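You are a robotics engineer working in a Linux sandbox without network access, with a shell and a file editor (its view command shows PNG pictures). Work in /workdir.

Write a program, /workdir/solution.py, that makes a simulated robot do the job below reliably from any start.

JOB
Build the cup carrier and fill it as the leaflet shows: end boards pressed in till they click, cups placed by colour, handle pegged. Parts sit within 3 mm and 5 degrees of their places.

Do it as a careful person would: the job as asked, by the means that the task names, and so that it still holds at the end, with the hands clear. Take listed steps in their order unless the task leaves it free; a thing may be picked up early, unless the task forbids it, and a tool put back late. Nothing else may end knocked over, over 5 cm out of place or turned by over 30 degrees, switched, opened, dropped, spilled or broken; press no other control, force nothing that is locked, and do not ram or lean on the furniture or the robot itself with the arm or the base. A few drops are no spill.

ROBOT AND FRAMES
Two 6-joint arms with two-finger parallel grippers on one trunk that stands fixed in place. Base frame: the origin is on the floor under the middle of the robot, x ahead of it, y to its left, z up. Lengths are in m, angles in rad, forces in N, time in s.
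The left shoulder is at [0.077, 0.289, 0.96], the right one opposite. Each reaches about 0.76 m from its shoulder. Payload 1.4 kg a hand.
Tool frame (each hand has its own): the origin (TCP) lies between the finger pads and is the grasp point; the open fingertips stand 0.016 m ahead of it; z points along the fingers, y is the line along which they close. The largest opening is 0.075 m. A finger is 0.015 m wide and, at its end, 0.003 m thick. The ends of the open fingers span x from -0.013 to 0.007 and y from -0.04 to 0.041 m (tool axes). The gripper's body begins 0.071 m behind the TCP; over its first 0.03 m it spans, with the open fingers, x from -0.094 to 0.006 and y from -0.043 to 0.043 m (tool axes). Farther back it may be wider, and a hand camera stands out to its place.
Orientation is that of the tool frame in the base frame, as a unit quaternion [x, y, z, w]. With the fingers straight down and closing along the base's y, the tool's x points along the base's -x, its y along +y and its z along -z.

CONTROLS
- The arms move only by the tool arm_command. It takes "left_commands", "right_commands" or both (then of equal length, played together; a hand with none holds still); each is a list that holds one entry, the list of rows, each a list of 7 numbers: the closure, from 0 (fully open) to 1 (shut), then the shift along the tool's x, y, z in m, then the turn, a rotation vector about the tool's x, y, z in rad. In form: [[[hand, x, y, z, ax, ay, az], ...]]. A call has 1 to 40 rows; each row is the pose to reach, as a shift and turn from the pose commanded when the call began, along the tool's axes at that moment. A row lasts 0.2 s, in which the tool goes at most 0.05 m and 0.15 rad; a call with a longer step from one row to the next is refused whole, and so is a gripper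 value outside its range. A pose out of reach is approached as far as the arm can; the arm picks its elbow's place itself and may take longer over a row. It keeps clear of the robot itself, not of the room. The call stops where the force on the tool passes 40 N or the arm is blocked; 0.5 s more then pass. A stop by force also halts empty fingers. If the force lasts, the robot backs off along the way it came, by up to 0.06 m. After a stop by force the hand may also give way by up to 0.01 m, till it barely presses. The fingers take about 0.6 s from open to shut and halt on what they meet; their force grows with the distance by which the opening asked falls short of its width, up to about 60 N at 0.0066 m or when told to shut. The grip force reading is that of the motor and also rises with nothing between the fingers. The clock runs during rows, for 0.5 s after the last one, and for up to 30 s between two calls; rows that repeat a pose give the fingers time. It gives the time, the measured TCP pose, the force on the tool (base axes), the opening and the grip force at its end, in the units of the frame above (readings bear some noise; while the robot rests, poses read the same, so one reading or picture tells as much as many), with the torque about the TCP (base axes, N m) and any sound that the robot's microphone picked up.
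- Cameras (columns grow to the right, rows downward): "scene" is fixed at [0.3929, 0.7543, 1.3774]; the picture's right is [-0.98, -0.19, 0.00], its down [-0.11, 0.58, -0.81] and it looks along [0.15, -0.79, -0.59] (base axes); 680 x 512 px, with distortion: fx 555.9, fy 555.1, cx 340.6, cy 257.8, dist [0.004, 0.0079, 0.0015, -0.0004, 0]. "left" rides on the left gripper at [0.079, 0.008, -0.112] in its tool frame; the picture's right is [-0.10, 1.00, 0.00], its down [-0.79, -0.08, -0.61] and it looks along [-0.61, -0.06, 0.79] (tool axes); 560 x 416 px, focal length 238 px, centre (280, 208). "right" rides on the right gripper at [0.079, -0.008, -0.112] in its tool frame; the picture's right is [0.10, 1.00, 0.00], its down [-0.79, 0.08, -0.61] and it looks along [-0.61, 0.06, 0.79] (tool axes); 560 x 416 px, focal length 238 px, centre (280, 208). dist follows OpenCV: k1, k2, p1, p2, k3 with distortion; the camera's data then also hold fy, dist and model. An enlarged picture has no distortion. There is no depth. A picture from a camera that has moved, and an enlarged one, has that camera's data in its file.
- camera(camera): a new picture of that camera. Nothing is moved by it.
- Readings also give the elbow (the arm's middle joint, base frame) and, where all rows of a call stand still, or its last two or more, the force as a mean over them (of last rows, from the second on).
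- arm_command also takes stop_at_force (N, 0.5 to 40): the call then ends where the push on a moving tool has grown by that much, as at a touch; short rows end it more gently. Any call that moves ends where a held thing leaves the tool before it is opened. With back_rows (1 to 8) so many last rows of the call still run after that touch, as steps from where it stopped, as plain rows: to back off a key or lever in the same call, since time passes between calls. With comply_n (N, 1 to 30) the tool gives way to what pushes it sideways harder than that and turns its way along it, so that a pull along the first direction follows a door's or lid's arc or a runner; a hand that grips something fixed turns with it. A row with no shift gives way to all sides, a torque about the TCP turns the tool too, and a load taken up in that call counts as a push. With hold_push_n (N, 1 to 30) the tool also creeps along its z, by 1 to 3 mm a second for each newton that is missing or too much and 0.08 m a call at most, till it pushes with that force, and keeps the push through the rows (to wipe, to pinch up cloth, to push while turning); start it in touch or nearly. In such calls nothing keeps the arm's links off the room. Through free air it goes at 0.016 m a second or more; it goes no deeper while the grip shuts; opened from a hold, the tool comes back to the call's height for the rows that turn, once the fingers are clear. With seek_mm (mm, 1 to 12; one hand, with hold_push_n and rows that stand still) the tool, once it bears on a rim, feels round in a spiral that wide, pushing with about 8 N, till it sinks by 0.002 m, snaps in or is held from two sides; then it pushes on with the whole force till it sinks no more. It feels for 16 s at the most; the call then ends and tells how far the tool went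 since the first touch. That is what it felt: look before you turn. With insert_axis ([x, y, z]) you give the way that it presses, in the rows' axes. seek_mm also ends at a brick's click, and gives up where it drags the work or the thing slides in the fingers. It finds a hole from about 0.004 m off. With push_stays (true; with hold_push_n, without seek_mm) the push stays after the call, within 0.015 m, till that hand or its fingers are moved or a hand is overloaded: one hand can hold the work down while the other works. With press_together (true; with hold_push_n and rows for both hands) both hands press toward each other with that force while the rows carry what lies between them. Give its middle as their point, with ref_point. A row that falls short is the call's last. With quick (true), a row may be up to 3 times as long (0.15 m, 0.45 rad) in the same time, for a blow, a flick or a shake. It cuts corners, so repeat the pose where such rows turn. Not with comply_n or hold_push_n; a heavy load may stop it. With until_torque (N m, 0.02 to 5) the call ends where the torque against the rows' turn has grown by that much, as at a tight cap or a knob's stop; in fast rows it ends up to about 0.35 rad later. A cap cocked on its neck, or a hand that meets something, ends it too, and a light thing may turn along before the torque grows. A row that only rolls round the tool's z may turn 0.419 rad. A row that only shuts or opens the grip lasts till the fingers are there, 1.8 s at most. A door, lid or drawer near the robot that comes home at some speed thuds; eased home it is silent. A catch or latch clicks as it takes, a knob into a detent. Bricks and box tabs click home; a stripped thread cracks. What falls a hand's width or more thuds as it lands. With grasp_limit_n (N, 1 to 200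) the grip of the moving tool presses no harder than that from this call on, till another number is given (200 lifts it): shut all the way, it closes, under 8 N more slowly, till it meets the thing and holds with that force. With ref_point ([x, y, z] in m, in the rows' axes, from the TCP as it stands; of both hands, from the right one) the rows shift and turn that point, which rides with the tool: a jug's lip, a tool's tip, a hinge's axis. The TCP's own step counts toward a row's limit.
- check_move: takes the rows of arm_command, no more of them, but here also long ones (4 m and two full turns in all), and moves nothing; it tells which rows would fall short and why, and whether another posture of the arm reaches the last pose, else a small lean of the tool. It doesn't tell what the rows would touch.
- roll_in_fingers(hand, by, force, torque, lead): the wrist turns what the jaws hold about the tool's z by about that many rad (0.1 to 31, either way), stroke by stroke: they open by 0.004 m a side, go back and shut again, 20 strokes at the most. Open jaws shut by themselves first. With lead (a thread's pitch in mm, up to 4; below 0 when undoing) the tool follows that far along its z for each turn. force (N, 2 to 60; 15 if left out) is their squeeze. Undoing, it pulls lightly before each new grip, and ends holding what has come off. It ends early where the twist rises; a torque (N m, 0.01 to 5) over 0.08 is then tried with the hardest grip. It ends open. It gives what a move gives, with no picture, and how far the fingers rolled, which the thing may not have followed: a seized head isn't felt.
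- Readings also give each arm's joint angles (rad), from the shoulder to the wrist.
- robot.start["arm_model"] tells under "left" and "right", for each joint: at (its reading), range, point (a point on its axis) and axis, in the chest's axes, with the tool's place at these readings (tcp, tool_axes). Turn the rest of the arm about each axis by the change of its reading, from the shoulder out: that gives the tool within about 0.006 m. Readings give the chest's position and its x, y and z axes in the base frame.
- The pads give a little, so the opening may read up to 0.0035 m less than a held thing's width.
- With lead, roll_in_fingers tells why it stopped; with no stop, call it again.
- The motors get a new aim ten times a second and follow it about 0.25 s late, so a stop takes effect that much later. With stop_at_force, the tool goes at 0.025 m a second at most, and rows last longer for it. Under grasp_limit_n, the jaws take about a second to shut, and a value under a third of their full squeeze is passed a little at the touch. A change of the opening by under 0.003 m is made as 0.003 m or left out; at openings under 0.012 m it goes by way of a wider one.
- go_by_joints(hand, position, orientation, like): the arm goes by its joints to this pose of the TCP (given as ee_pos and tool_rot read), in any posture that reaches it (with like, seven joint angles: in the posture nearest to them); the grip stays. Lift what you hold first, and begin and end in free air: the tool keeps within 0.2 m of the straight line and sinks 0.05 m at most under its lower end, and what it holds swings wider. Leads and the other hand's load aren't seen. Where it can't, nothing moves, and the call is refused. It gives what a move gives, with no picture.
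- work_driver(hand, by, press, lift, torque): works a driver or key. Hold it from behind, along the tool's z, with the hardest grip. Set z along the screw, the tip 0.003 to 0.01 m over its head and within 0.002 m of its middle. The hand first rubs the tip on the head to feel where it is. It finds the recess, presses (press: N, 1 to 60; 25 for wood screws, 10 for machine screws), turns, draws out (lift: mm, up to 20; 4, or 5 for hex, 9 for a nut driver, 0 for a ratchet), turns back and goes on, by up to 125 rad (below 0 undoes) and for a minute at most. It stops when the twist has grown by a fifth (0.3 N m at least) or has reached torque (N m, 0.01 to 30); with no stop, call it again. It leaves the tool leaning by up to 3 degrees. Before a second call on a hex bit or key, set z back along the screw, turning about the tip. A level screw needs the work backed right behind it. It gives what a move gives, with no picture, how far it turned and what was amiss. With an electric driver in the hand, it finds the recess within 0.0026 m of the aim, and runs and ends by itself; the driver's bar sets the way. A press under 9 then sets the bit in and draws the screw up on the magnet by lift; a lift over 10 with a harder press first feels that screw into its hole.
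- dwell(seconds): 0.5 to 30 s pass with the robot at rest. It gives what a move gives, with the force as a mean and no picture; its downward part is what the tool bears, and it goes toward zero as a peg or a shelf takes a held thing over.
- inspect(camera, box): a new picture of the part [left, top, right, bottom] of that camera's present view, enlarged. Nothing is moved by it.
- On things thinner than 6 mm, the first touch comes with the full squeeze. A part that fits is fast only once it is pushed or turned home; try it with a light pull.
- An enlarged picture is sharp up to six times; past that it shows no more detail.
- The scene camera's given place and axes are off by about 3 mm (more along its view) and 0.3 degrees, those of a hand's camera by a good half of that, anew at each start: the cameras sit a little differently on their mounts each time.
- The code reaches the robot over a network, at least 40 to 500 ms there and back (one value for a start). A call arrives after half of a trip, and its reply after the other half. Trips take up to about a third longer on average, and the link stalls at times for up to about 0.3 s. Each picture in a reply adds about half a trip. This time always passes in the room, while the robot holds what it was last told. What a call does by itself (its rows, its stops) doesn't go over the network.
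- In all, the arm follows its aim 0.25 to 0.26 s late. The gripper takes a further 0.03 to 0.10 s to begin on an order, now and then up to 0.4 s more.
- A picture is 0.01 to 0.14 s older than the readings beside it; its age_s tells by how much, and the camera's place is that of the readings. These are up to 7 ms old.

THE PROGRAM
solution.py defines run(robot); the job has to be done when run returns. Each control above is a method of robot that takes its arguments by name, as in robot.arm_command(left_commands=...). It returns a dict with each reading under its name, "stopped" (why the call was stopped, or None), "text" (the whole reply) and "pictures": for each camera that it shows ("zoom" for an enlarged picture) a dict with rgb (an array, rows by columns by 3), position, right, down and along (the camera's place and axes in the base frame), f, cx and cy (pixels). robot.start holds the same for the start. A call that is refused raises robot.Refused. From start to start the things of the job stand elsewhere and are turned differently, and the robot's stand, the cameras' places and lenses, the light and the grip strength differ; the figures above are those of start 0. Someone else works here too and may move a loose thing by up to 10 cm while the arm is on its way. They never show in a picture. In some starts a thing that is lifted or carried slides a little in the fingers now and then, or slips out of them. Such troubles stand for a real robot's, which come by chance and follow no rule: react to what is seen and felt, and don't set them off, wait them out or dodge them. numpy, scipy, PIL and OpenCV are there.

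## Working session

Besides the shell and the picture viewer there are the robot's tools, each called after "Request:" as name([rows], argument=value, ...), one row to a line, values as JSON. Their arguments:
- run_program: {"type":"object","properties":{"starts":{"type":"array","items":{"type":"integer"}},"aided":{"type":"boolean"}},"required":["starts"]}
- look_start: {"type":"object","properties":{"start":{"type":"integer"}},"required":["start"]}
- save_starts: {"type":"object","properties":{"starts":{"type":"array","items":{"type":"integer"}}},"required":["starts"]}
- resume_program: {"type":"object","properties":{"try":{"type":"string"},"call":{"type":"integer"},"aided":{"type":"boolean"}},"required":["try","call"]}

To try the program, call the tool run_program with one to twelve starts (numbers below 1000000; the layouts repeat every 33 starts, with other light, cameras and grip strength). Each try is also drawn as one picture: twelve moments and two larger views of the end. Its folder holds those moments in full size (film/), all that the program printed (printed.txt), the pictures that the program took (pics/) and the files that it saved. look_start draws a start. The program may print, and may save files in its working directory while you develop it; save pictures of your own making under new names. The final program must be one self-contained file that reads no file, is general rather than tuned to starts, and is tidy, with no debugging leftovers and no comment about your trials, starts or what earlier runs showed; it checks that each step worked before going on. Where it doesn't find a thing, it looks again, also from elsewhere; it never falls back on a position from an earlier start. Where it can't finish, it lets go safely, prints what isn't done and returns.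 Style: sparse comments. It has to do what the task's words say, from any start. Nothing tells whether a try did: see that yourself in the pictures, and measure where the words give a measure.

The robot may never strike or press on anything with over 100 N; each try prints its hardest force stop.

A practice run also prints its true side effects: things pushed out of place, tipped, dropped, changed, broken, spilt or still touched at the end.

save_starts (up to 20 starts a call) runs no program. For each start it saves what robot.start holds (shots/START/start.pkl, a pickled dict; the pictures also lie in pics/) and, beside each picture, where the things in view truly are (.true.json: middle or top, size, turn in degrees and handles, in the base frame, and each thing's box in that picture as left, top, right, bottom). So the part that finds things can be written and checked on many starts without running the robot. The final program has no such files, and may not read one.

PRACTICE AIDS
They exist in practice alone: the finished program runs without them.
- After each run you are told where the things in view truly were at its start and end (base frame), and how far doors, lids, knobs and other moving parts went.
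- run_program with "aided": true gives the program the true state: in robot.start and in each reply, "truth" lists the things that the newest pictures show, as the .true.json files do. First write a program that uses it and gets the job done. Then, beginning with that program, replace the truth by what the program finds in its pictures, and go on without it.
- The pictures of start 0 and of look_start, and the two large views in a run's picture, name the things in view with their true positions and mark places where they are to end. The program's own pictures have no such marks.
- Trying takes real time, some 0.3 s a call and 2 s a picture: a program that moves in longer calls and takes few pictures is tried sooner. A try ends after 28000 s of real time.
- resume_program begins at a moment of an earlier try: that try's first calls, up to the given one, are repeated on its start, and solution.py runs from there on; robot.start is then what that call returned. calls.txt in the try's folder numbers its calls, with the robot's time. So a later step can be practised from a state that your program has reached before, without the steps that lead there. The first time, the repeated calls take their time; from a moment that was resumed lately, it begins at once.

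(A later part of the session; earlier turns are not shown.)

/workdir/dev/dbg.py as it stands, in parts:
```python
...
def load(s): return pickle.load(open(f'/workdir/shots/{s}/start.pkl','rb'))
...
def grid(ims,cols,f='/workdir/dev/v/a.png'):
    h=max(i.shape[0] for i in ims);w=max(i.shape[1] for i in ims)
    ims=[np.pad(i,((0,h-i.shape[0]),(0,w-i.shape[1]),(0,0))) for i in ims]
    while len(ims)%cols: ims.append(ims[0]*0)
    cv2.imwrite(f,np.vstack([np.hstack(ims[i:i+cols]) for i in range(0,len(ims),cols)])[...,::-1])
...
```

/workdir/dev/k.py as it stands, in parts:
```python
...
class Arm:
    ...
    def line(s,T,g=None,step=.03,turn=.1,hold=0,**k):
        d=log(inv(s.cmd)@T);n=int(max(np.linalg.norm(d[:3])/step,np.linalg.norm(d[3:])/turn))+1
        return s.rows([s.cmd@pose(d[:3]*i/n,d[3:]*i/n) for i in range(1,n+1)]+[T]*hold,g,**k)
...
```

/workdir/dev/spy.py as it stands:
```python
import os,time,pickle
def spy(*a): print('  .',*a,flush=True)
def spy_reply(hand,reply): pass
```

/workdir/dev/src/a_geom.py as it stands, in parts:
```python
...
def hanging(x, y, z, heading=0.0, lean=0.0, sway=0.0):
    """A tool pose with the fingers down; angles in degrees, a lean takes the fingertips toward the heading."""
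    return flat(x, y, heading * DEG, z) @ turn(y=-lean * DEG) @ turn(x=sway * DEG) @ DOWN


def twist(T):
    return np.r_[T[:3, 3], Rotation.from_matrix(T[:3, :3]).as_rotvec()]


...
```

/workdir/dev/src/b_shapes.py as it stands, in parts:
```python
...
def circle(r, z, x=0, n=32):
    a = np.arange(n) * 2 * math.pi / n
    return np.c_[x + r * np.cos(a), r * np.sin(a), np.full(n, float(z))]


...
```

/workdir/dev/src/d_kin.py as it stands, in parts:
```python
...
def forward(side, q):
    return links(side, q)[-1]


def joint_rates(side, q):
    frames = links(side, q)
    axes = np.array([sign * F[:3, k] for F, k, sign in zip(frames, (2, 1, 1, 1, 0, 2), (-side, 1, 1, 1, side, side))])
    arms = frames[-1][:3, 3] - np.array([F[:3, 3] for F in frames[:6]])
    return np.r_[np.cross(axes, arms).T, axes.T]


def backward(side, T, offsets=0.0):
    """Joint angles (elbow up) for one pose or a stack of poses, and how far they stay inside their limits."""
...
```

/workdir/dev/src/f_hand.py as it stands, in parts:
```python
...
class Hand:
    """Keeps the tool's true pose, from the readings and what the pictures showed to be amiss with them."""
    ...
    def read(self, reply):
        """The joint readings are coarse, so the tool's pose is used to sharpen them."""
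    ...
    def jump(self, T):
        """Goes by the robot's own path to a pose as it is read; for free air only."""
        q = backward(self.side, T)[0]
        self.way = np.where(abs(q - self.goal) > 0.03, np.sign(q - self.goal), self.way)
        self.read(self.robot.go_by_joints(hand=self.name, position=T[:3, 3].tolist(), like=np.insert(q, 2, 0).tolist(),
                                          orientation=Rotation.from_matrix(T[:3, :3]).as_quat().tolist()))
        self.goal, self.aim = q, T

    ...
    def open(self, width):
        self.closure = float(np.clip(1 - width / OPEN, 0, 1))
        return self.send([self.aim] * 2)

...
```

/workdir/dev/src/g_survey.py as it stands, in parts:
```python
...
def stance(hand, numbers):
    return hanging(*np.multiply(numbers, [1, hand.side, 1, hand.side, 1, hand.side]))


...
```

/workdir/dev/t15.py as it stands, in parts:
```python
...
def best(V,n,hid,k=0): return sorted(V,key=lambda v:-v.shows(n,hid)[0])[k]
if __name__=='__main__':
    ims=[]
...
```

```bash
cd /workdir/dev; cat > t19.py <<'E'
from dbg import *
for s in (1,14):
    L=pickle.load(open(f'../runs/012_start{s}/z.pkl','rb'));last=None
    for name,aim,r in L:
        if not r['text'].startswith('time'): print(s,name,r['time_s'],r['text'].split('time_s')[0][:150],r['text'][r['text'].find('out of'):][:220] if 'out of' in r['text'] else '')
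        elif 'out of' in r['text']:print(s,name,r['time_s'],r['text'][r['text'].find('out of'):].split('\n')[0],backward(1 if name=='left' else -1,aim)[0])
print(L[5][2]['text']);print(list(L[5][2]))
E
python t19.py; head -12 ../runs/012_start1/printed.txt
```

```text
time_s: 20.6
left_ee_pos: [0.3888, 0.0542, 0.7811]
left_tool_rot: [0.34, 0.934, -0.036, 0.1]
left_ft_force: [0.2, -0.3, 0.7]
left_ft_torque: [0.04, -0.04, -0.01]
left_grip_width: 0.0
left_gripper_force: 38.4
left_joint angles: [0.644, 0.703, 0.0, 1.679, 0.548, 1.562, -0.052]
left_elbow: [0.212, 0.186, 1.161]
right_ee_pos: [0.282, -0.4824, 0.9985]
right_tool_rot: [0.002, 1.0, -0.005, -0.002]
right_ft_force: [1.2, -0.1, -0.3]
right_ft_torque: [-0.01, -0.04, -0.03]
right_grip_width: 0.075
right_gripper_force: 0.1
right_joint angles: [-0.595, 0.192, 0.0, 1.543, 1.403, 1.581, -0.593]
right_elbow: [0.1179, -0.3389, 1.2191]
left joints allow a turn about the tool's z of: [2.094, -2.094]
chest position: [-0.0001, -0.0, 0.9601]
chest axes: [[1.0, 0.0, 0.0], [0.0, 1.0, 0.0], [0.0, 0.0, 1.0]]
['stopped', 'text', 'time_s', 'left_ee_pos', 'left_tool_rot', 'left_ft_force', 'left_ft_torque', 'left_grip_width', 'left_gripper_force', 'left_joint angles', 'left_elbow', 'right_ee_pos', 'right_tool_rot', 'right_ft_force', 'right_ft_torque', 'right_grip_width', 'right_gripper_force', 'right_joint angles', 'right_elbow', "left joints allow a turn about the tool's z of", 'chest position', 'chest axes']
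left far [-1.13 -1.3  -0.84  0.61 -0.18 -0.03]
slide [-1.94 -1.74 -2.12  0.22 -0.43 -0.06]
settle [ 0.05 -0.95  0.83 -0.03 -0.19  0.05] 17.6
settle [-0.84 -0.91 -1.98 -0.11 -0.26  0.05] 21.3
settle [ 1.06  0.41  1.07 -0.18  0.06  0.07] 25.0
settle [2.21 0.27 0.97 0.06 0.47 0.03] 28.7
down [ 0.21  0.84  1.75  0.11  0.49 -0.  ]
0 [-0.11, 0.01, -0.83] [-0.7  0.8 -0.3] [  6. -21.  -6.   3.  -6.  -7.] [ 0.002 -0.006  0.011]
5 [0.59, -0.12, 1.87] [-2.1  1.2 -1.6] [ 5.  7.  4.  6. -5. -6.] [-0.005  0.    -0.004]
10 [1.88, -0.85, 7.39] [-2.5  1.4 -2.2] [ 4. 35. 17.  9. -7. -6.] [-0.014  0.007 -0.019]
20 [0.91, -0.18, 15.8] [-3.4  2.  -3.2] [ 4. 90. 42. 13. -9. -3.] [-0.033  0.021 -0.047]
30 [-1.24, 0.8, 25.06] [-4.3  3.  -4.7] [  2. 144.  70.  16. -13.  -2.] [-0.054  0.035 -0.072]
```

```bash
cd /workdir/dev; cat > ../solution.py <<'E'
import sys; sys.path.insert(0,'/workdir/dev')
from dbg import *
def run(robot):
    rng=np.random.default_rng(int(robot.start['left_ee_pos'][0]*1e4))
    H=[Hand(robot,'left',1),Hand(robot,'right',-1)];LOG=[]
    def rd(r):
        for h in H: h.way=np.zeros(6);h.read(r)
        return [h.q for h in H]
    for P in [(.44,.3,.9,0,10,0),(.62,.3,.92,10,35,0),(.36,.25,.9,-50,0,10)]:
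        for h in H: h.jump(stance(h,P))
        q0=np.array([h.goal for h in H]);c=q0.copy()
        r=robot.dwell(seconds=.5);LOG.append(('jump',c[None].copy(),rd(r),r['time_s'],[h.force for h in H]))
        for i in range(110):
            if i%8==7:
                r=robot.dwell(seconds=float(rng.choice([.5,2])));LOG.append(('dwell',c[None].copy(),rd(r),r['time_s'],[h.force for h in H]));continue
            if i%4==0: way=rng.choice([-1,1],(2,6));way=np.where(abs(c-q0)>.04,-np.sign(c-q0),way);d=way*rng.uniform(.025,.06,(2,6));n=int(rng.choice([3,6,12]))
            else: d=way*rng.choice([0,.002,.004,.008,.016],(2,6));n=int(rng.choice([1,2,4]))
            C=c+np.arange(1,n+1)[:,None,None]/n*d;cmd={}
            for k,h in enumerate(H):
                Ts=[forward(h.side,q) for q in C[:,k]];cmd[h.name+'_commands']=[[[0.,*twist(inv(h.aim)@T).tolist()] for T in Ts]];h.aim=Ts[-1]
            r=robot.arm_command(**cmd);c=C[-1]
            if not r['text'].startswith('time') or 'reach' in r['text']: print(r['text'][:150])
            LOG.append(('move',C,rd(r),r['time_s'],[h.force for h in H]))
    pickle.dump(LOG,open('z.pkl','wb'))
E
python - <<'E'
from dbg import *
for P in [(.44,.3,.9,0,10,0),(.62,.3,.92,10,35,0),(.36,.25,.9,-50,0,10)]: print(backward(1,hanging(*P)))
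E
```

```text
(array([-0.    ,  0.451 ,  1.573 ,  0.9431,  1.5708,  0.    ]), np.float64(0.5928840051285897))
(array([0.0205, 0.7901, 1.0341, 0.7155, 1.6822, 0.1605]), np.float64(0.806955572273945))
(array([ 0.3224,  0.2172,  1.9179,  0.9145,  1.7194, -0.5571]), np.float64(0.621459091168711))
```

Request:
run_program(starts=[1,14,5])

```text
start 1: the program ran to its end; ended at 584 s after 339 calls; force stops 0; side effects: none; picture: runs/013_start1/film.png
truly, at the start (base frame, m): carrier base middle [0.449, -0.005, 0.737], turned 9.0 degrees; long slat middle [0.536, 0.221, 0.761], turned -21.0 degrees; long slat middle [0.523, 0.188, 0.761], turned -21.0 degrees; long slat middle [0.51, 0.154, 0.761], turned -21.0 degrees; cross slat middle [0.562, 0.289, 0.757], turned -111.0 degrees; cross slat middle [0.549, 0.255, 0.757], turned -111.0 degrees; tall tea cup middle [0.388, -0.175, 0.766], turned 101.0 degrees; tall tea cup middle [0.407, -0.3, 0.766], turned -160.0 degrees; tall tea cup middle [0.363, -0.426, 0.766], turned 133.0 degrees; tall tea cup middle [0.469, -0.153, 0.766], turned -124.0 degrees; tall tea cup middle [0.581, -0.162, 0.766], turned -103.0 degrees; tall tea cup middle [0.524, -0.273, 0.766], turned -42.0 degrees; handle bar middle [0.631, -0.345, 0.738], turned -85.0 degrees; handle peg middle [0.405, -0.5, 0.737], turned 46.0 degrees; handle peg middle [0.457, -0.372, 0.737], turned 55.0 degrees; end board middle [0.588, 0.356, 0.805], turned -111.0 degrees
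truly, at the end (base frame, m): carrier base middle [0.449, -0.005, 0.737], turned 9.0 degrees; long slat middle [0.536, 0.221, 0.761], turned -21.0 degrees; long slat middle [0.523, 0.188, 0.761], turned -21.0 degrees; long slat middle [0.51, 0.154, 0.761], turned -21.0 degrees; cross slat middle [0.562, 0.289, 0.757], turned -111.0 degrees; cross slat middle [0.549, 0.255, 0.757], turned -111.0 degrees; tall tea cup middle [0.388, -0.175, 0.766], turned 101.0 degrees; tall tea cup middle [0.407, -0.3, 0.766], turned -160.0 degrees; tall tea cup middle [0.363, -0.426, 0.766], turned 133.0 degrees; tall tea cup middle [0.469, -0.153, 0.766], turned -124.0 degrees; tall tea cup middle [0.581, -0.162, 0.766], turned -103.0 degrees; tall tea cup middle [0.524, -0.273, 0.766], turned -42.0 degrees; handle bar middle [0.631, -0.345, 0.738], turned -85.0 degrees; handle peg middle [0.405, -0.5, 0.737], turned 46.0 degrees; handle peg middle [0.457, -0.372, 0.737], turned 55.0 degrees; end board middle [0.588, 0.356, 0.805], turned -111.0 degrees

start 14: the program ran to its end; ended at 480 s after 339 calls; force stops 0; side effects: none; picture: runs/013_start14/film.png
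truly, at the start (base frame, m): carrier base middle [0.365, 0.032, 0.737], turned -45.0 degrees; long slat middle [0.336, 0.288, 0.761], turned 3.0 degrees; long slat middle [0.338, 0.252, 0.761], turned 3.0 degrees; long slat middle [0.339, 0.216, 0.761], turned 3.0 degrees; cross slat middle [0.332, 0.36, 0.757], turned -87.0 degrees; cross slat middle [0.334, 0.324, 0.757], turned -87.0 degrees; tall tea cup middle [0.317, -0.166, 0.766], turned -15.0 degrees; tall tea cup middle [0.33, -0.239, 0.766], turned -92.0 degrees; tall tea cup middle [0.238, -0.181, 0.766], turned 62.0 degrees; tall tea cup middle [0.465, -0.147, 0.766], turned 2.0 degrees; tall tea cup middle [0.395, -0.157, 0.766], turned -13.0 degrees; tall tea cup middle [0.471, -0.237, 0.766], turned 4.0 degrees; handle bar middle [0.623, -0.246, 0.738], turned 68.0 degrees; handle peg middle [0.297, -0.383, 0.737], turned -13.0 degrees; handle peg middle [0.485, -0.362, 0.737], turned 43.0 degrees; end board middle [0.329, 0.432, 0.805], turned -87.0 degrees
truly, at the end (base frame, m): carrier base middle [0.365, 0.032, 0.737], turned -45.0 degrees; long slat middle [0.336, 0.288, 0.761], turned 3.0 degrees; long slat middle [0.338, 0.252, 0.761], turned 3.0 degrees; long slat middle [0.339, 0.216, 0.761], turned 3.0 degrees; cross slat middle [0.332, 0.36, 0.757], turned -87.0 degrees; cross slat middle [0.334, 0.324, 0.757], turned -87.0 degrees; tall tea cup middle [0.317, -0.166, 0.766], turned -15.0 degrees; tall tea cup middle [0.33, -0.239, 0.766], turned -92.0 degrees; tall tea cup middle [0.238, -0.181, 0.766], turned 62.0 degrees; tall tea cup middle [0.465, -0.147, 0.766], turned 2.0 degrees; tall tea cup middle [0.395, -0.157, 0.766], turned -13.0 degrees; tall tea cup middle [0.471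, -0.237, 0.766], turned 4.0 degrees; handle bar middle [0.623, -0.246, 0.738], turned 68.0 degrees; handle peg middle [0.485, -0.362, 0.737], turned 43.0 degrees; end board middle [0.329, 0.432, 0.805], turned -87.0 degrees; end board middle [0.331, 0.396, 0.805], turned -87.0 degrees

start 5: the program ran to its end; ended at 509 s after 339 calls; force stops 0; side effects: none; picture: runs/013_start5/film.png
truly, at the start (base frame, m): carrier base middle [0.543, 0.094, 0.737], turned 87.0 degrees; long slat middle [0.483, 0.329, 0.761], turned 12.0 degrees; long slat middle [0.49, 0.294, 0.761], turned 12.0 degrees; long slat middle [0.498, 0.259, 0.761], turned 12.0 degrees; cross slat middle [0.467, 0.399, 0.757], turned -78.0 degrees; cross slat middle [0.475, 0.364, 0.757], turned -78.0 degrees; tall tea cup middle [0.368, -0.149, 0.766], turned -37.0 degrees; tall tea cup middle [0.448, -0.218, 0.766], turned -3.0 degrees; tall tea cup middle [0.402, -0.329, 0.766], turned 159.0 degrees; tall tea cup middle [0.588, -0.135, 0.766], turned 55.0 degrees; tall tea cup middle [0.504, -0.097, 0.766], turned -128.0 degrees; tall tea cup middle [0.566, -0.231, 0.766], turned 34.0 degrees; handle bar middle [0.478, -0.43, 0.738], turned -177.0 degrees; handle peg middle [0.478, -0.31, 0.761], turned -2.0 degrees; handle peg middle [0.602, -0.355, 0.737], turned 26.0 degrees; end board middle [0.451, 0.47, 0.805], turned -78.0 degrees
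truly, at the end (base frame, m): carrier base middle [0.543, 0.094, 0.737], turned 87.0 degrees; long slat middle [0.483, 0.329, 0.761], turned 12.0 degrees; long slat middle [0.49, 0.294, 0.761], turned 12.0 degrees; long slat middle [0.498, 0.259, 0.761], turned 12.0 degrees; cross slat middle [0.467, 0.399, 0.757], turned -78.0 degrees; cross slat middle [0.475, 0.364, 0.757], turned -78.0 degrees; tall tea cup middle [0.368, -0.149, 0.766], turned -37.0 degrees; tall tea cup middle [0.448, -0.218, 0.766], turned -3.0 degrees; tall tea cup middle [0.402, -0.329, 0.766], turned 159.0 degrees; tall tea cup middle [0.588, -0.135, 0.766], turned 55.0 degrees; tall tea cup middle [0.504, -0.097, 0.766], turned -128.0 degrees; tall tea cup middle [0.566, -0.231, 0.766], turned 34.0 degrees; handle bar middle [0.478, -0.43, 0.738], turned -177.0 degrees; handle peg middle [0.478, -0.31, 0.761], turned -2.0 degrees; handle peg middle [0.602, -0.355, 0.737], turned 26.0 degrees; end board middle [0.451, 0.47, 0.805], turned -78.0 degrees
```

```bash
cd /workdir/dev; cat > t20.py <<'E'
from dbg import *
def data(s):
    L=pickle.load(open(f'../runs/013_start{s}/z.pkl','rb'));return L
def plot(series,w=330,h=170,yr=None,xr=None):
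    im=np.full((h,w,3),255,np.uint8);X=np.concatenate([s[0] for s in series]);Y=np.concatenate([s[1] for s in series])
    x0,x1=xr or (X.min(),X.max());y0,y1=yr or (Y.min(),Y.max())
    f=lambda x,y:(int(25+(x-x0)/(x1-x0+1e-9)*(w-30)),int(h-12-(y-y0)/(y1-y0+1e-9)*(h-18)))
    cv2.line(im,f(x0,0),f(x1,0),(200,200,200))
    for x,y,c,*line in series:
        for a,b in zip(x,y): cv2.circle(im,f(a,b),2,c,-1)
        if line: cv2.polylines(im,[np.array([f(a,b) for a,b in zip(x,y)])],False,c)
    for t,p in((y1,(0,10)),(y0,(0,h-12)),(x0,(25,h-1)),(x1,(w-40,h-1))):cv2.putText(im,'%.3g'%t,p,0,.35,(0,0,0))
    return im
if __name__=='__main__':
    L=data(1);ims=[]
    for j in range(6):
        for seg,k in((0,0),(1,0),(2,0),(1,1)):
            S=L[seg*111:(seg+1)*111];q=np.array([l[2][k][j] for l in S])*1e3;c=np.array([l[1][-1,k,j] for l in S])*1e3;dq=np.r_[0,np.diff(q)];dw=np.array([l[0]=='dwell' for l in S]);big=np.arange(111)%4==1
            ims.append(plot([(q[m],(c-q)[m],col) for m,col in((big,(255,0,0)),(~big&~dw&(abs(dq)>1.5),(0,0,255)),(~big&~dw&(abs(dq)<=1.5),(0,200,200)),(dw,(0,160,0)))]))
    grid(ims,4)
E
python t20.py
```

```text
(no output)
```

View /workdir/dev/v/a.png

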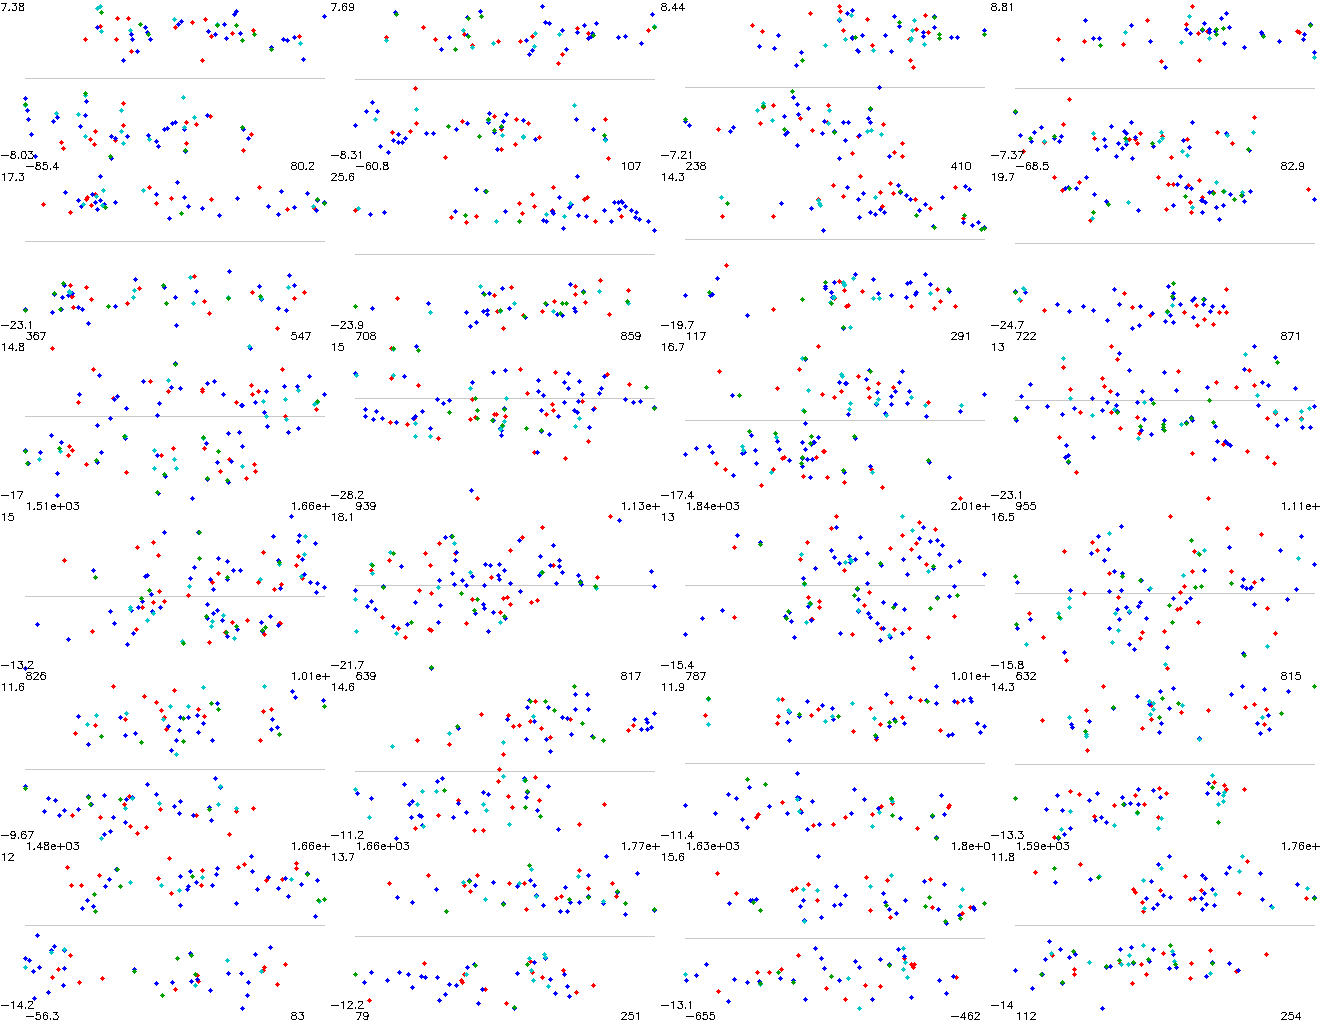

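```bash
cd /workdir/dev; cat > t21.py <<'E'
from t20 import *
np.set_printoptions(precision=2)
for s in (1,14):
  L=data(s)
  for seg,k in((0,0),(1,1),(2,0)):
    S=L[seg*111:(seg+1)*111];q=np.array([l[2][k] for l in S])*1e3;c=np.array([l[1][-1,k] for l in S])*1e3;dc=np.r_[np.zeros((1,6)),np.diff(c,axis=0)]
    way=np.sign(dc[((np.arange(111)-1)//4*4+1).clip(1)]);n=np.array([len(l[1]) for l in S])[:,None]
    e=(c-q)[1:];way=way[1:];R=[];Fs=[]
    for j in range(6):
        A=np.c_[np.ones(110),way[:,j]];x=np.linalg.lstsq(A,e[:,j],rcond=None)[0];R.append(e[:,j]-A@x);Fs.append(x)
    R=np.array(R).T;J=joint_rates(1-2*k,q.mean(0)/1e3);X=R@J.T
    print(s,seg,k,'bias',np.array(Fs)[:,0],'F',np.array(Fs)[:,1],'sd',R.std(0),'cart',X.std(0))
    print('   corr234',np.corrcoef(R.T)[[1,1,2],[2,3,3]],'lag1',np.array([np.corrcoef(R[1:,j],R[:-1,j])[0,1] for j in range(6)]),'lag4',np.array([np.corrcoef(R[4:,j],R[:-4,j])[0,1] for j in range(6)]))
    A=np.c_[np.ones(110),way];B=np.linalg.lstsq(A,R,rcond=None)[0];print('   cross-way sd',(R-A@B).std(0))
    if s==1 and seg==0:
        for i in range(1,25):print(S[i][0],len(S[i][1]),dc[i].round(),(q[i]-q[i-1]).round(1),(c-q)[i].round(1),X[i-1].round(1))
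E
python t21.py
```

```text
1 0 0 bias [-0.14 -2.23 -2.5   0.56  0.78 -0.35] F [ 4.9  12.67  6.72  5.06  6.22  7.57] sd [1.45 2.83 3.92 3.28 2.12 2.51] cart [1.   0.51 0.98 1.98 4.46 2.66]
   corr234 [-0.5   0.56 -0.53] lag1 [0.24 0.18 0.34 0.3  0.16 0.36] lag4 [ 0.02 -0.01  0.09  0.01  0.05  0.1 ]
   cross-way sd [1.35 2.75 3.72 3.16 2.06 2.5 ]
move 12 [-55.  39. -43. -55. -28. -52.] [-51.2  41.  -44.1 -52.6 -17.7 -35.9] [ -6.2  11.  -10.   -6.1  -8.1  -8.9] [ 0.6  0.  -0.  -2.5 -1.8 -0.3]
move 4 [-16.  16. -16.   0.  -4.   0.] [-18.3  15.6 -14.1  -3.5  -8.2  -7.2] [ -3.9  11.4 -12.   -2.6  -3.9  -1.8] [ 0.3 -0.5  0.3  0.4  0.2  5.2]
move 1 [ 0. 16. -4.  0.  0. -8.] [-0.3 18.3 -8.4 -0.7  0.2 -3.8] [-3.6  9.1 -7.5 -2.  -4.1 -6. ] [-1.  -0.4  0.1  0.9  2.9  0.7]
move 1 [-16.  16.  -2.   0. -16.   0.] [-17.6  16.1  -0.6   0.3 -16.4   2. ] [-2.   9.  -8.9 -2.3 -3.7 -8. ] [-0.5 -0.9  0.4  1.7  1.2 -2.9]
move 6 [ 59. -48.  31.  27.  37.  34.] [ 51.  -25.4  18.9  17.2  23.1  15.7] [  6.1 -13.6   2.9   7.7  10.2  10.1] [-0.2 -0.1 -0.2  2.6  2.1  2. ]
move 2 [ 8. -8. 16.  8. 16.  0.] [ 11.4 -13.6  23.4   3.7  20.8   7.2] [ 2.7 -8.  -4.5 12.   5.4  2.9] [ 0.6  0.7 -0.3 -0.9  4.5 -2.5]
move 4 [ 4. -8.  0. 16.  4.  8.] [ 1.2 -1.  -0.3 21.   2.3  5.5] [  5.5 -15.   -4.2   7.    7.1   5.4] [ 2.2 -0.2  2.1  0.5 -7.2 -2.5]
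dwell 1 [0. 0. 0. 0. 0. 0.] [ 0.   0.1 -0.2 -0.1 -0.   0. ] [  5.5 -15.1  -4.    7.1   7.1   5.4] [ 2.1 -0.2  2.1  0.5 -7.  -2.5]
move 6 [-37. -51.  48.  59. -26.  51.] [-25.3 -53.1  38.3  63.2 -13.5  49.7] [ -6.7 -12.6   5.7   3.4  -5.7   6.9] [-0.1  0.6 -1.2 -0.2  1.6  1.3]
move 2 [-2.  0. 16.  0.  0.  2.] [-5.  -2.4 19.5 -0.4 -2.1  0.5] [ -3.7 -10.2   2.3   3.8  -3.6   8.4] [ 0.7 -0.2 -1.2  1.7  0.9  0.1]
move 1 [-2. -4. 16.  8.  0.  8.] [ 0.2 -1.   4.   9.4  1.3  6.5] [ -5.9 -13.2  14.2   2.4  -4.8   9.9] [-2.3  0.3 -3.   0.1  8.5  3.5]
move 2 [-16.  -2.   0.   4.  -4.  16.] [-17.5  -0.3  -0.5   4.8  -6.7  16.4] [ -4.3 -14.9  14.8   1.6  -2.1   9.4] [-2.2  0.2 -2.6  2.8  6.6  2. ]
move 6 [ 35. -37. -34. -34.  40. -27.] [ 25.7 -36.8 -10.1 -27.   29.8 -11.5] [  5.3 -14.7  -8.9  -5.    8.4  -6.1] [ 0.  -0.  -0.2  1.1 -0.   1.5]
move 2 [  0. -16.  -8.  -2.   4.   0.] [  0.5 -11.7 -11.3  -1.6   8.4  -0.1] [  4.8 -19.   -5.6  -5.4   3.9  -6. ] [-0.6 -0.6  0.6 -3.3 -1.3  1.4]
move 2 [  2. -16.   0.  -8.   8. -16.] [ -0.6 -16.7  -1.1  -7.6   2.7 -17.1] [  7.4 -18.3  -4.5  -5.8   9.2  -4.9] [-0.9 -0.8  0.   1.7  0.1  0.7]
dwell 1 [0. 0. 0. 0. 0. 0.] [ 0.7  0.1 -0.1 -0.1  0.8  0.3] [  6.7 -18.4  -4.3  -5.7   8.4  -5.2] [-1.  -0.6  0.1  0.9  0.3  1. ]
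move 6 [-35.  39.  53. -25. -28.  55.] [-21.2  11.   38.7 -26.5 -12.9  42.3] [-7.1  9.8  9.8 -4.4 -6.5  8. ] [-1.7  0.5 -1.1 -1.2  5.1  2.7]
move 1 [-16.  16.   4.  -4.  -2.   0.] [-15.2  13.    7.5  -5.2  -1.9   3. ] [-7.8 12.8  6.2 -3.2 -6.5  5. ] [-1.1  1.  -1.3 -0.8  5.7  0.4]
move 2 [ 0. 16.  8. -2. -8.  4.] [-2.2 16.3  5.9 -0.5 -8.3  1.1] [-5.7 12.5  8.3 -4.7 -6.2  7.9] [-1.3  0.1 -1.7 -0.9  6.   1.1]
move 4 [ 0.  0.  4.  0. -2.  4.] [-2.5  2.1  7.6 -3.1 -3.   4.9] [-3.2 10.4  4.7 -1.5 -5.2  7. ] [-0.9 -0.7 -0.1  0.2  3.5 -2. ]
move 12 [ 57. -29. -50.  44. -45. -33.] [ 49.3  -2.8 -34.   34.  -43.6 -17.8] [  4.  -15.6 -11.4   8.2  -6.8  -7.8] [ 0.1  0.   0.8 -1.4 -0.3  0.6]
move 2 [  2.  -8.   0.   4.  -2. -16.] [ 4.1 -1.6 -8.  10.6  0.9 -9.6] [  1.9 -22.   -3.4   1.6  -9.7 -14.2] [-0.3  0.6  1.1 -3.1 -5.4 -4.1]
move 1 [ 16.  -4. -16.   4.  -2. -16.] [ 13.2 -14.1  -5.6  -0.4  -7.8 -20.8] [  4.7 -11.9 -13.7   6.   -3.9  -9.4] [ 1.1  0.3  0.   1.8 -1.1 -1.2]
dwell 1 [0. 0. 0. 0. 0. 0.] [ 0.3 -0.6 -0.4 -0.4  0.1 -0.9] [  4.5 -11.3 -13.4   6.4  -4.   -8.5] [ 0.8  0.4 -0.3  1.6  0.3 -0. ]
1 1 1 bias [ 0.24 -2.13 -2.24  0.19  1.07  0.02] F [ 5.49 15.95  3.8   5.2   8.44  6.45] sd [1.25 3.28 5.73 5.15 2.81 2.3 ] cart [1.11 0.64 1.81 2.45 5.44 2.46]
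   corr234 [-0.51  0.39 -0.59] lag1 [0.07 0.32 0.35 0.37 0.3  0.03] lag4 [ 0.02 -0.08 -0.06 -0.15  0.16 -0.12]
   cross-way sd [1.21 3.13 5.29 4.96 2.69 2.21]
1 2 0 bias [ 0.93 -2.2  -0.98  0.3   0.33  0.2 ] F [4.63 9.87 7.44 5.66 7.22 7.06] sd [1.56 2.96 3.59 3.44 2.05 2.66] cart [0.79 0.55 0.67 2.42 3.48 2.7 ]
   corr234 [-0.64  0.47 -0.64] lag1 [0.31 0.45 0.49 0.52 0.26 0.09] lag4 [ 0.19 -0.07  0.01  0.02  0.08 -0.07]
   cross-way sd [1.53 2.81 3.51 3.4  1.94 2.51]
14 0 0 bias [-0.22 -0.84 -3.31  0.65  0.24  0.65] F [ 4.89 12.96  6.4   4.12  7.85  6.04] sd [1.47 2.75 3.22 3.47 2.58 2.58] cart [0.78 0.51 0.88 2.44 4.01 2.79]
   corr234 [-0.55  0.51 -0.62] lag1 [0.17 0.36 0.38 0.24 0.2  0.22] lag4 [-0.17 -0.09 -0.03 -0.15  0.11 -0.06]
   cross-way sd [1.39 2.66 3.01 3.3  2.51 2.5 ]
14 1 1 bias [-0.26 -2.72  0.03 -0.99  0.34 -0.99] F [ 3.75 17.25  5.26  6.06  6.52  6.81] sd [1.18 3.27 5.3  4.15 2.81 2.19] cart [1.04 0.49 1.52 2.56 4.76 2.25]
   corr234 [-0.65  0.42 -0.51] lag1 [0.3  0.23 0.48 0.31 0.41 0.15] lag4 [ 0.15 -0.05 -0.16  0.04  0.05 -0.12]
   cross-way sd [1.15 3.05 4.63 3.69 2.7  2.07]
14 2 0 bias [ 0.05 -1.5  -1.38 -0.48  0.41  0.31] F [ 4.99 10.04  7.89  5.3   7.43  5.94] sd [1.62 2.6  2.91 2.73 2.44 2.6 ] cart [0.75 0.48 0.55 2.45 3.28 2.5 ]
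   corr234 [-0.69  0.49 -0.51] lag1 [0.43 0.35 0.51 0.35 0.37 0.08] lag4 [ 0.12  0.05  0.07 -0.22 -0.19 -0.2 ]
   cross-way sd [1.59 2.38 2.65 2.43 2.36 2.46]
```

```bash
cd /workdir/dev; cat > t22.py <<'E'
from t20 import *
np.set_printoptions(precision=1)
for l in pickle.load(open('../runs/010_start1/z.pkl','rb')):
    if l[0] in('zero','tiny','tiny5','down8','down2'):print(l[0],l[1],l[2])
np.set_printoptions(precision=2)
# residual as a function of rows and of the step's size
RR=[]
for s in (1,14,5):
  L=data(s)
  for seg in range(3):
   for k in (0,1):
    S=L[seg*111:(seg+1)*111];q=np.array([l[2][k] for l in S])*1e3;c=np.array([l[1][-1,k] for l in S])*1e3;dc=np.r_[np.zeros((1,6)),np.diff(c,axis=0)]
    way=np.sign(dc[((np.arange(111)-1)//4*4+1).clip(1)]);n=np.array([len(l[1])*(l[0]=='move') for l in S]);e=(c-q)*way;big=np.arange(111)%4==1
    e=e-np.where(way>0,np.nanmean(np.where(way>0,e,np.nan),0),np.nanmean(np.where(way<0,e,np.nan),0))
    X=(e*way)@joint_rates(1-2*k,q.mean(0)/1e3).T
    RR+=[np.r_[n[i],e[i],X[i],abs(dc[i])] for i in range(1,111)]
RR=np.array(RR)
for n in (0,1,2,4,3,6,12): m=RR[:,0]==n;print(n,RR[m,1:7].mean(0),RR[m,1:7].std(0),RR[m,7:13].std(0))
for d in (0,2,4,8,16): print('step',d,[ (round(RR[m,1+j].mean(),1),round(RR[m,1+j].std(),1)) for j in (0,1,4,5) for m in [(abs(RR[:,13+j]-d)<.1)&(RR[:,0]>0)]])
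E
python t22.py | sed 's/np.float64//g'
```

```text
zero [  4.9 -13.5  -6.2   6.1 -10.9  -6. ] [-2.5 -4.1 -7.   0.9 -0.6  0.6]
zero [  4.2 -13.5  -6.    6.2 -11.1  -5.1] [-2.4 -3.9 -7.   0.9 -0.6  0.5]
zero [  4.1 -13.1  -6.1   6.2 -11.1  -5.2] [-2.4 -3.8 -6.8  0.9 -0.5  0.5]
zero [  4.  -13.1  -5.9   6.3 -11.1  -5.2] [-2.3 -3.8 -6.8  0.9 -0.5  0.5]
zero [  3.9 -13.4  -5.3   6.  -11.1  -5.3] [-2.2 -3.7 -6.8  0.9 -0.5  0.5]
zero [  3.8 -13.2  -5.2   6.  -11.   -5.4] [-2.2 -3.6 -6.7  0.8 -0.5  0.5]
zero [  3.5 -12.9  -5.2   6.4 -11.4  -5.4] [-2.1 -3.5 -6.6  0.9 -0.5  0.5]
zero [  3.4 -12.8  -5.    6.4 -11.4  -5.5] [-2.  -3.4 -6.5  0.8 -0.5  0.5]
tiny [  3.4 -12.7  -5.    6.2 -11.4  -5.5] [-2.  -3.4 -6.4  0.8 -0.5  0.5]
tiny [  3.2 -12.7  -4.2   5.2 -11.4  -5.6] [-2.  -3.4 -6.3  0.8 -0.5  0.5]
tiny [  3.3 -12.8  -4.8   6.4 -11.4  -5.5] [-1.9 -3.4 -6.5  0.8 -0.4  0.5]
tiny [  2.3 -12.1  -4.6   6.  -11.2  -6.1] [-1.9 -2.9 -6.1  0.8 -0.4  0.4]
tiny [  2.1 -12.1  -4.7   5.9 -11.2  -5.2] [-2.  -2.8 -6.1  0.8 -0.4  0.4]
tiny [  2.3 -12.3  -4.    5.  -11.3  -5.1] [-2.  -3.  -6.   0.8 -0.5  0.4]
tiny [  2.  -12.1  -3.8   4.9 -11.2  -5.3] [-1.9 -2.8 -5.9  0.8 -0.4  0.4]
tiny [  1.7 -12.1  -2.7   2.6 -11.5  -5.3] [-2.1 -2.8 -5.6  0.8 -0.5  0.4]
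tiny [  1.7 -12.1  -2.4   2.7 -11.5  -5.4] [-2.  -2.7 -5.5  0.8 -0.5  0.4]
tiny [  1.7 -12.1  -2.4   2.7 -11.5  -5.4] [-2.  -2.7 -5.5  0.8 -0.5  0.4]
tiny5 [  1.7 -11.5  -2.3   3.  -10.5  -5.3] [-1.8 -2.5 -5.3  0.8 -0.4  0.4]
tiny5 [  1.5 -11.3  -2.3   2.9 -10.5  -5.5] [-1.8 -2.4 -5.2  0.8 -0.4  0.4]
tiny5 [  1.5 -11.2  -2.3   2.8 -10.5  -5.4] [-1.8 -2.4 -5.1  0.8 -0.4  0.4]
tiny5 [  1.7 -11.   -2.1   3.   -9.6  -5.4] [-1.7 -2.3 -5.   0.7 -0.4  0.4]
tiny5 [  1.6 -11.1  -2.    3.1  -9.6  -5.5] [-1.7 -2.3 -5.   0.7 -0.4  0.4]
tiny5 [  1.2 -11.   -1.8   3.1  -9.6  -4.7] [-1.6 -2.1 -5.   0.7 -0.4  0.3]
tiny5 [  1.7 -10.8  -1.8   3.   -9.6  -5.5] [-1.5 -2.3 -4.9  0.7 -0.4  0.4]
tiny5 [  2.1 -10.7  -2.    2.8  -9.7  -5.2] [-1.6 -2.5 -4.9  0.7 -0.4  0.4]
tiny5 [  1.9 -10.6  -1.9   2.7  -9.7  -5.3] [-1.6 -2.5 -4.8  0.7 -0.4  0.4]
tiny5 [  1.9 -10.4  -1.9   2.6  -9.6  -5.3] [-1.5 -2.5 -4.7  0.7 -0.4  0.4]
down2 [-0.1  1.1 -4.4  7.2 -0.6 -1.1] [ 0.3  0.1 -0.7 -0.   0.2  0.1]
down2 [-0.5 -0.2 -4.8 11.1  0.3 -0.3] [ 0.8  0.6 -1.4 -0.1  0.3  0. ]
down2 [ 0.7  0.1 -4.4  8.2 -0.7 -0.6] [ 0.5 -0.2 -1.1 -0.   0.2  0.1]
down2 [ 0.7 -0.6 -4.7  7.1 -1.2 -0.6] [ 0.  -0.4 -1.4  0.1  0.1  0.1]
down2 [ 0.5 -2.1 -4.6 10.3 -0.7 -0.7] [ 0.4 -0.  -2.1 -0.   0.2  0.1]
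down2 [-0.4 -6.  -4.9  9.3 -0.3 -0.3] [-0.8  0.2 -3.6  0.  -0.1 -0. ]
down2 [ 0.1 -5.9 -4.2  7.9 -1.2  0. ] [-0.8 -0.2 -3.4  0.1 -0.1 -0. ]
down2 [ 1.3 -6.6 -3.2  9.7 -0.5 -0.4] [-0.1 -0.5 -3.6  0.1  0.   0.1]
down8 [ 0.8 -6.  -4.5  9.5 -0.4 -0.7] [-0.5 -0.3 -3.6  0.1 -0.1  0.1]
down8 [ 0.1 -6.3 -3.7  8.6 -0.4 -0.1] [-0.6 -0.  -3.5  0.  -0.1  0. ]
down8 [ 0.5 -6.6 -3.7  8.5 -0.4 -0.8] [-0.6 -0.2 -3.7  0.1 -0.1  0.1]
down8 [ 1.2 -6.7 -4.4 11.9 -0.5 -0.4] [-0.  -0.4 -4.   0.   0.1  0.1]
down8 [ 1.3 -6.3 -4.3  7.5 -0.6 -0.4] [-0.9 -0.7 -3.6  0.1 -0.2  0.1]
down8 [-0.5 -6.5 -4.3  7.6 -0.7 -0.3] [-1.1  0.1 -3.6  0.1 -0.2 -0. ]
down8 [ 1.5 -6.8 -4.6 13.2 -1.  -0.2] [ 0.3 -0.5 -4.1  0.1  0.1  0.1]
down8 [ 0.2 -7.4 -2.5  4.6 -0.5 -0. ] [-1.3 -0.3 -3.6  0.1 -0.3 -0. ]
0 [-0.18 -0.38 -0.71 -0.77 -0.29 -0.39] [1.45 2.65 3.82 3.73 2.48 2.35] [0.93 0.55 1.04 2.35 4.13 2.57]
1 [-0.    0.22  0.18 -0.05 -0.06  0.29] [1.51 2.85 4.28 3.68 2.49 2.51] [0.87 0.54 1.15 2.35 4.09 2.63]
2 [ 0.02 -0.2  -0.27 -0.01  0.12 -0.16] [1.38 2.77 3.73 3.74 2.51 2.65] [0.91 0.5  1.14 2.49 4.26 2.51]
4 [-0.01  0.08 -0.86 -0.57 -0.06 -0.53] [1.49 2.92 3.73 3.91 2.55 2.42] [0.99 0.6  1.17 2.48 4.58 2.61]
3 [-0.09  1.17  2.04  1.46  0.32  0.61] [1.7  3.21 4.68 3.84 2.4  2.2 ] [0.88 0.54 1.3  2.22 4.21 2.01]
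6 [0.25 0.35 1.5  1.4  0.44 0.92] [1.43 3.23 4.8  3.86 2.39 2.21] [0.98 0.45 1.4  2.38 4.68 2.37]
12 [0.32 0.55 0.72 0.57 0.44 0.59] [1.44 3.   3.79 3.52 2.54 2.32] [0.77 0.48 1.14 2.37 4.11 2.34]
step 0 [((-0.9), (1.2)), ((-1.8), (2.4)), ((-1.4), (2.1)), ((-1.8), (2.0))]
step 2 [((-0.1), (1.3)), ((-0.7), (2.4)), ((-0.5), (2.3)), ((-0.6), (2.1))]
step 4 [((0.3), (1.4)), ((0.2), (2.6)), ((0.1), (2.4)), ((-0.3), (2.3))]
step 8 [((0.4), (1.5)), ((0.9), (2.7)), ((0.5), (2.5)), ((0.6), (2.5))]
step 16 [((0.4), (1.5)), ((1.5), (2.8)), ((1.4), (2.4)), ((1.2), (2.6))]
```

```bash
cd /workdir/dev; python - <<'E'
s=open('../solution.py').read()
a=s.index("        for i in range(110):");b=s.index("            C=c+")
s=s[:a]+"""        for i in range(120):
            if i%10==0: way=rng.choice([-1,1],(2,6));way=np.where(abs(c-q0)>.04,-np.sign(c-q0),way);d=way*.04;n=4
            else: d=way*[.0003,.001,.002,.004][i//10%4];n=[1,4,10][i//40]
"""+s[b:]
s=s.replace("[(.44,.3,.9,0,10,0),(.62,.3,.92,10,35,0),(.36,.25,.9,-50,0,10)]","[(.44,.3,.96,0,10,0)]")
open('../solution.py','w').write(s)
E
```

```text
(no output)
```

Request:
run_program(starts=[1])

```text
start 1: the program ran to its end; ended at 229 s after 123 calls; force stops 0; side effects: none; picture: runs/014_start1/film.png
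truly, at the start (base frame, m): carrier base middle [0.449, -0.005, 0.737], turned 9.0 degrees; long slat middle [0.536, 0.221, 0.761], turned -21.0 degrees; long slat middle [0.523, 0.188, 0.761], turned -21.0 degrees; long slat middle [0.51, 0.154, 0.761], turned -21.0 degrees; cross slat middle [0.562, 0.289, 0.757], turned -111.0 degrees; cross slat middle [0.549, 0.255, 0.757], turned -111.0 degrees; tall tea cup middle [0.388, -0.175, 0.766], turned 101.0 degrees; tall tea cup middle [0.407, -0.3, 0.766], turned -160.0 degrees; tall tea cup middle [0.363, -0.426, 0.766], turned 133.0 degrees; tall tea cup middle [0.469, -0.153, 0.766], turned -124.0 degrees; tall tea cup middle [0.581, -0.162, 0.766], turned -103.0 degrees; tall tea cup middle [0.524, -0.273, 0.766], turned -42.0 degrees; handle bar middle [0.631, -0.345, 0.738], turned -85.0 degrees; handle peg middle [0.405, -0.5, 0.737], turned 46.0 degrees; handle peg middle [0.457, -0.372, 0.737], turned 55.0 degrees; end board middle [0.588, 0.356, 0.805], turned -111.0 degrees
truly, at the end (base frame, m): carrier base middle [0.449, -0.005, 0.737], turned 9.0 degrees; long slat middle [0.536, 0.221, 0.761], turned -21.0 degrees; long slat middle [0.523, 0.188, 0.761], turned -21.0 degrees; long slat middle [0.51, 0.154, 0.761], turned -21.0 degrees; cross slat middle [0.562, 0.289, 0.757], turned -111.0 degrees; cross slat middle [0.549, 0.255, 0.757], turned -111.0 degrees; tall tea cup middle [0.388, -0.175, 0.766], turned 101.0 degrees; tall tea cup middle [0.407, -0.3, 0.766], turned -160.0 degrees; tall tea cup middle [0.363, -0.426, 0.766], turned 133.0 degrees; tall tea cup middle [0.469, -0.153, 0.766], turned -124.0 degrees; tall tea cup middle [0.581, -0.162, 0.766], turned -103.0 degrees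; tall tea cup middle [0.524, -0.273, 0.766], turned -42.0 degrees; handle bar middle [0.631, -0.345, 0.738], turned -85.0 degrees; handle peg middle [0.457, -0.372, 0.737], turned 55.0 degrees; end board middle [0.588, 0.356, 0.805], turned -111.0 degrees; end board middle [0.575, 0.322, 0.805], turned -111.0 degrees
```

```bash
cd /workdir/dev; cat > t23.py <<'E'
from t20 import *
np.set_printoptions(precision=1)
S=pickle.load(open('../runs/014_start1/z.pkl','rb'));ims=[]
for k in (0,1):
  q=np.array([l[2][k] for l in S])[1:]*1e3;c=np.array([l[1][-1,k] for l in S])*1e3;dc=np.diff(c,axis=0);c=c[1:];way=np.sign(dc)
  for j in range(6):
    ims.append(plot([(np.arange(b*10,b*10+10),((c-q)*way)[b*10:b*10+10,j],[(255,0,0),(0,160,0),(0,0,255),(0,0,0)][b%4],1) for b in range(12)],w=660,h=130,yr=(0,[10,22,16,14,14,14][j])))
grid([ims[i//2+6*(i%2)] for i in range(12)],2)
E
python t23.py
```

```text
(no output)
```

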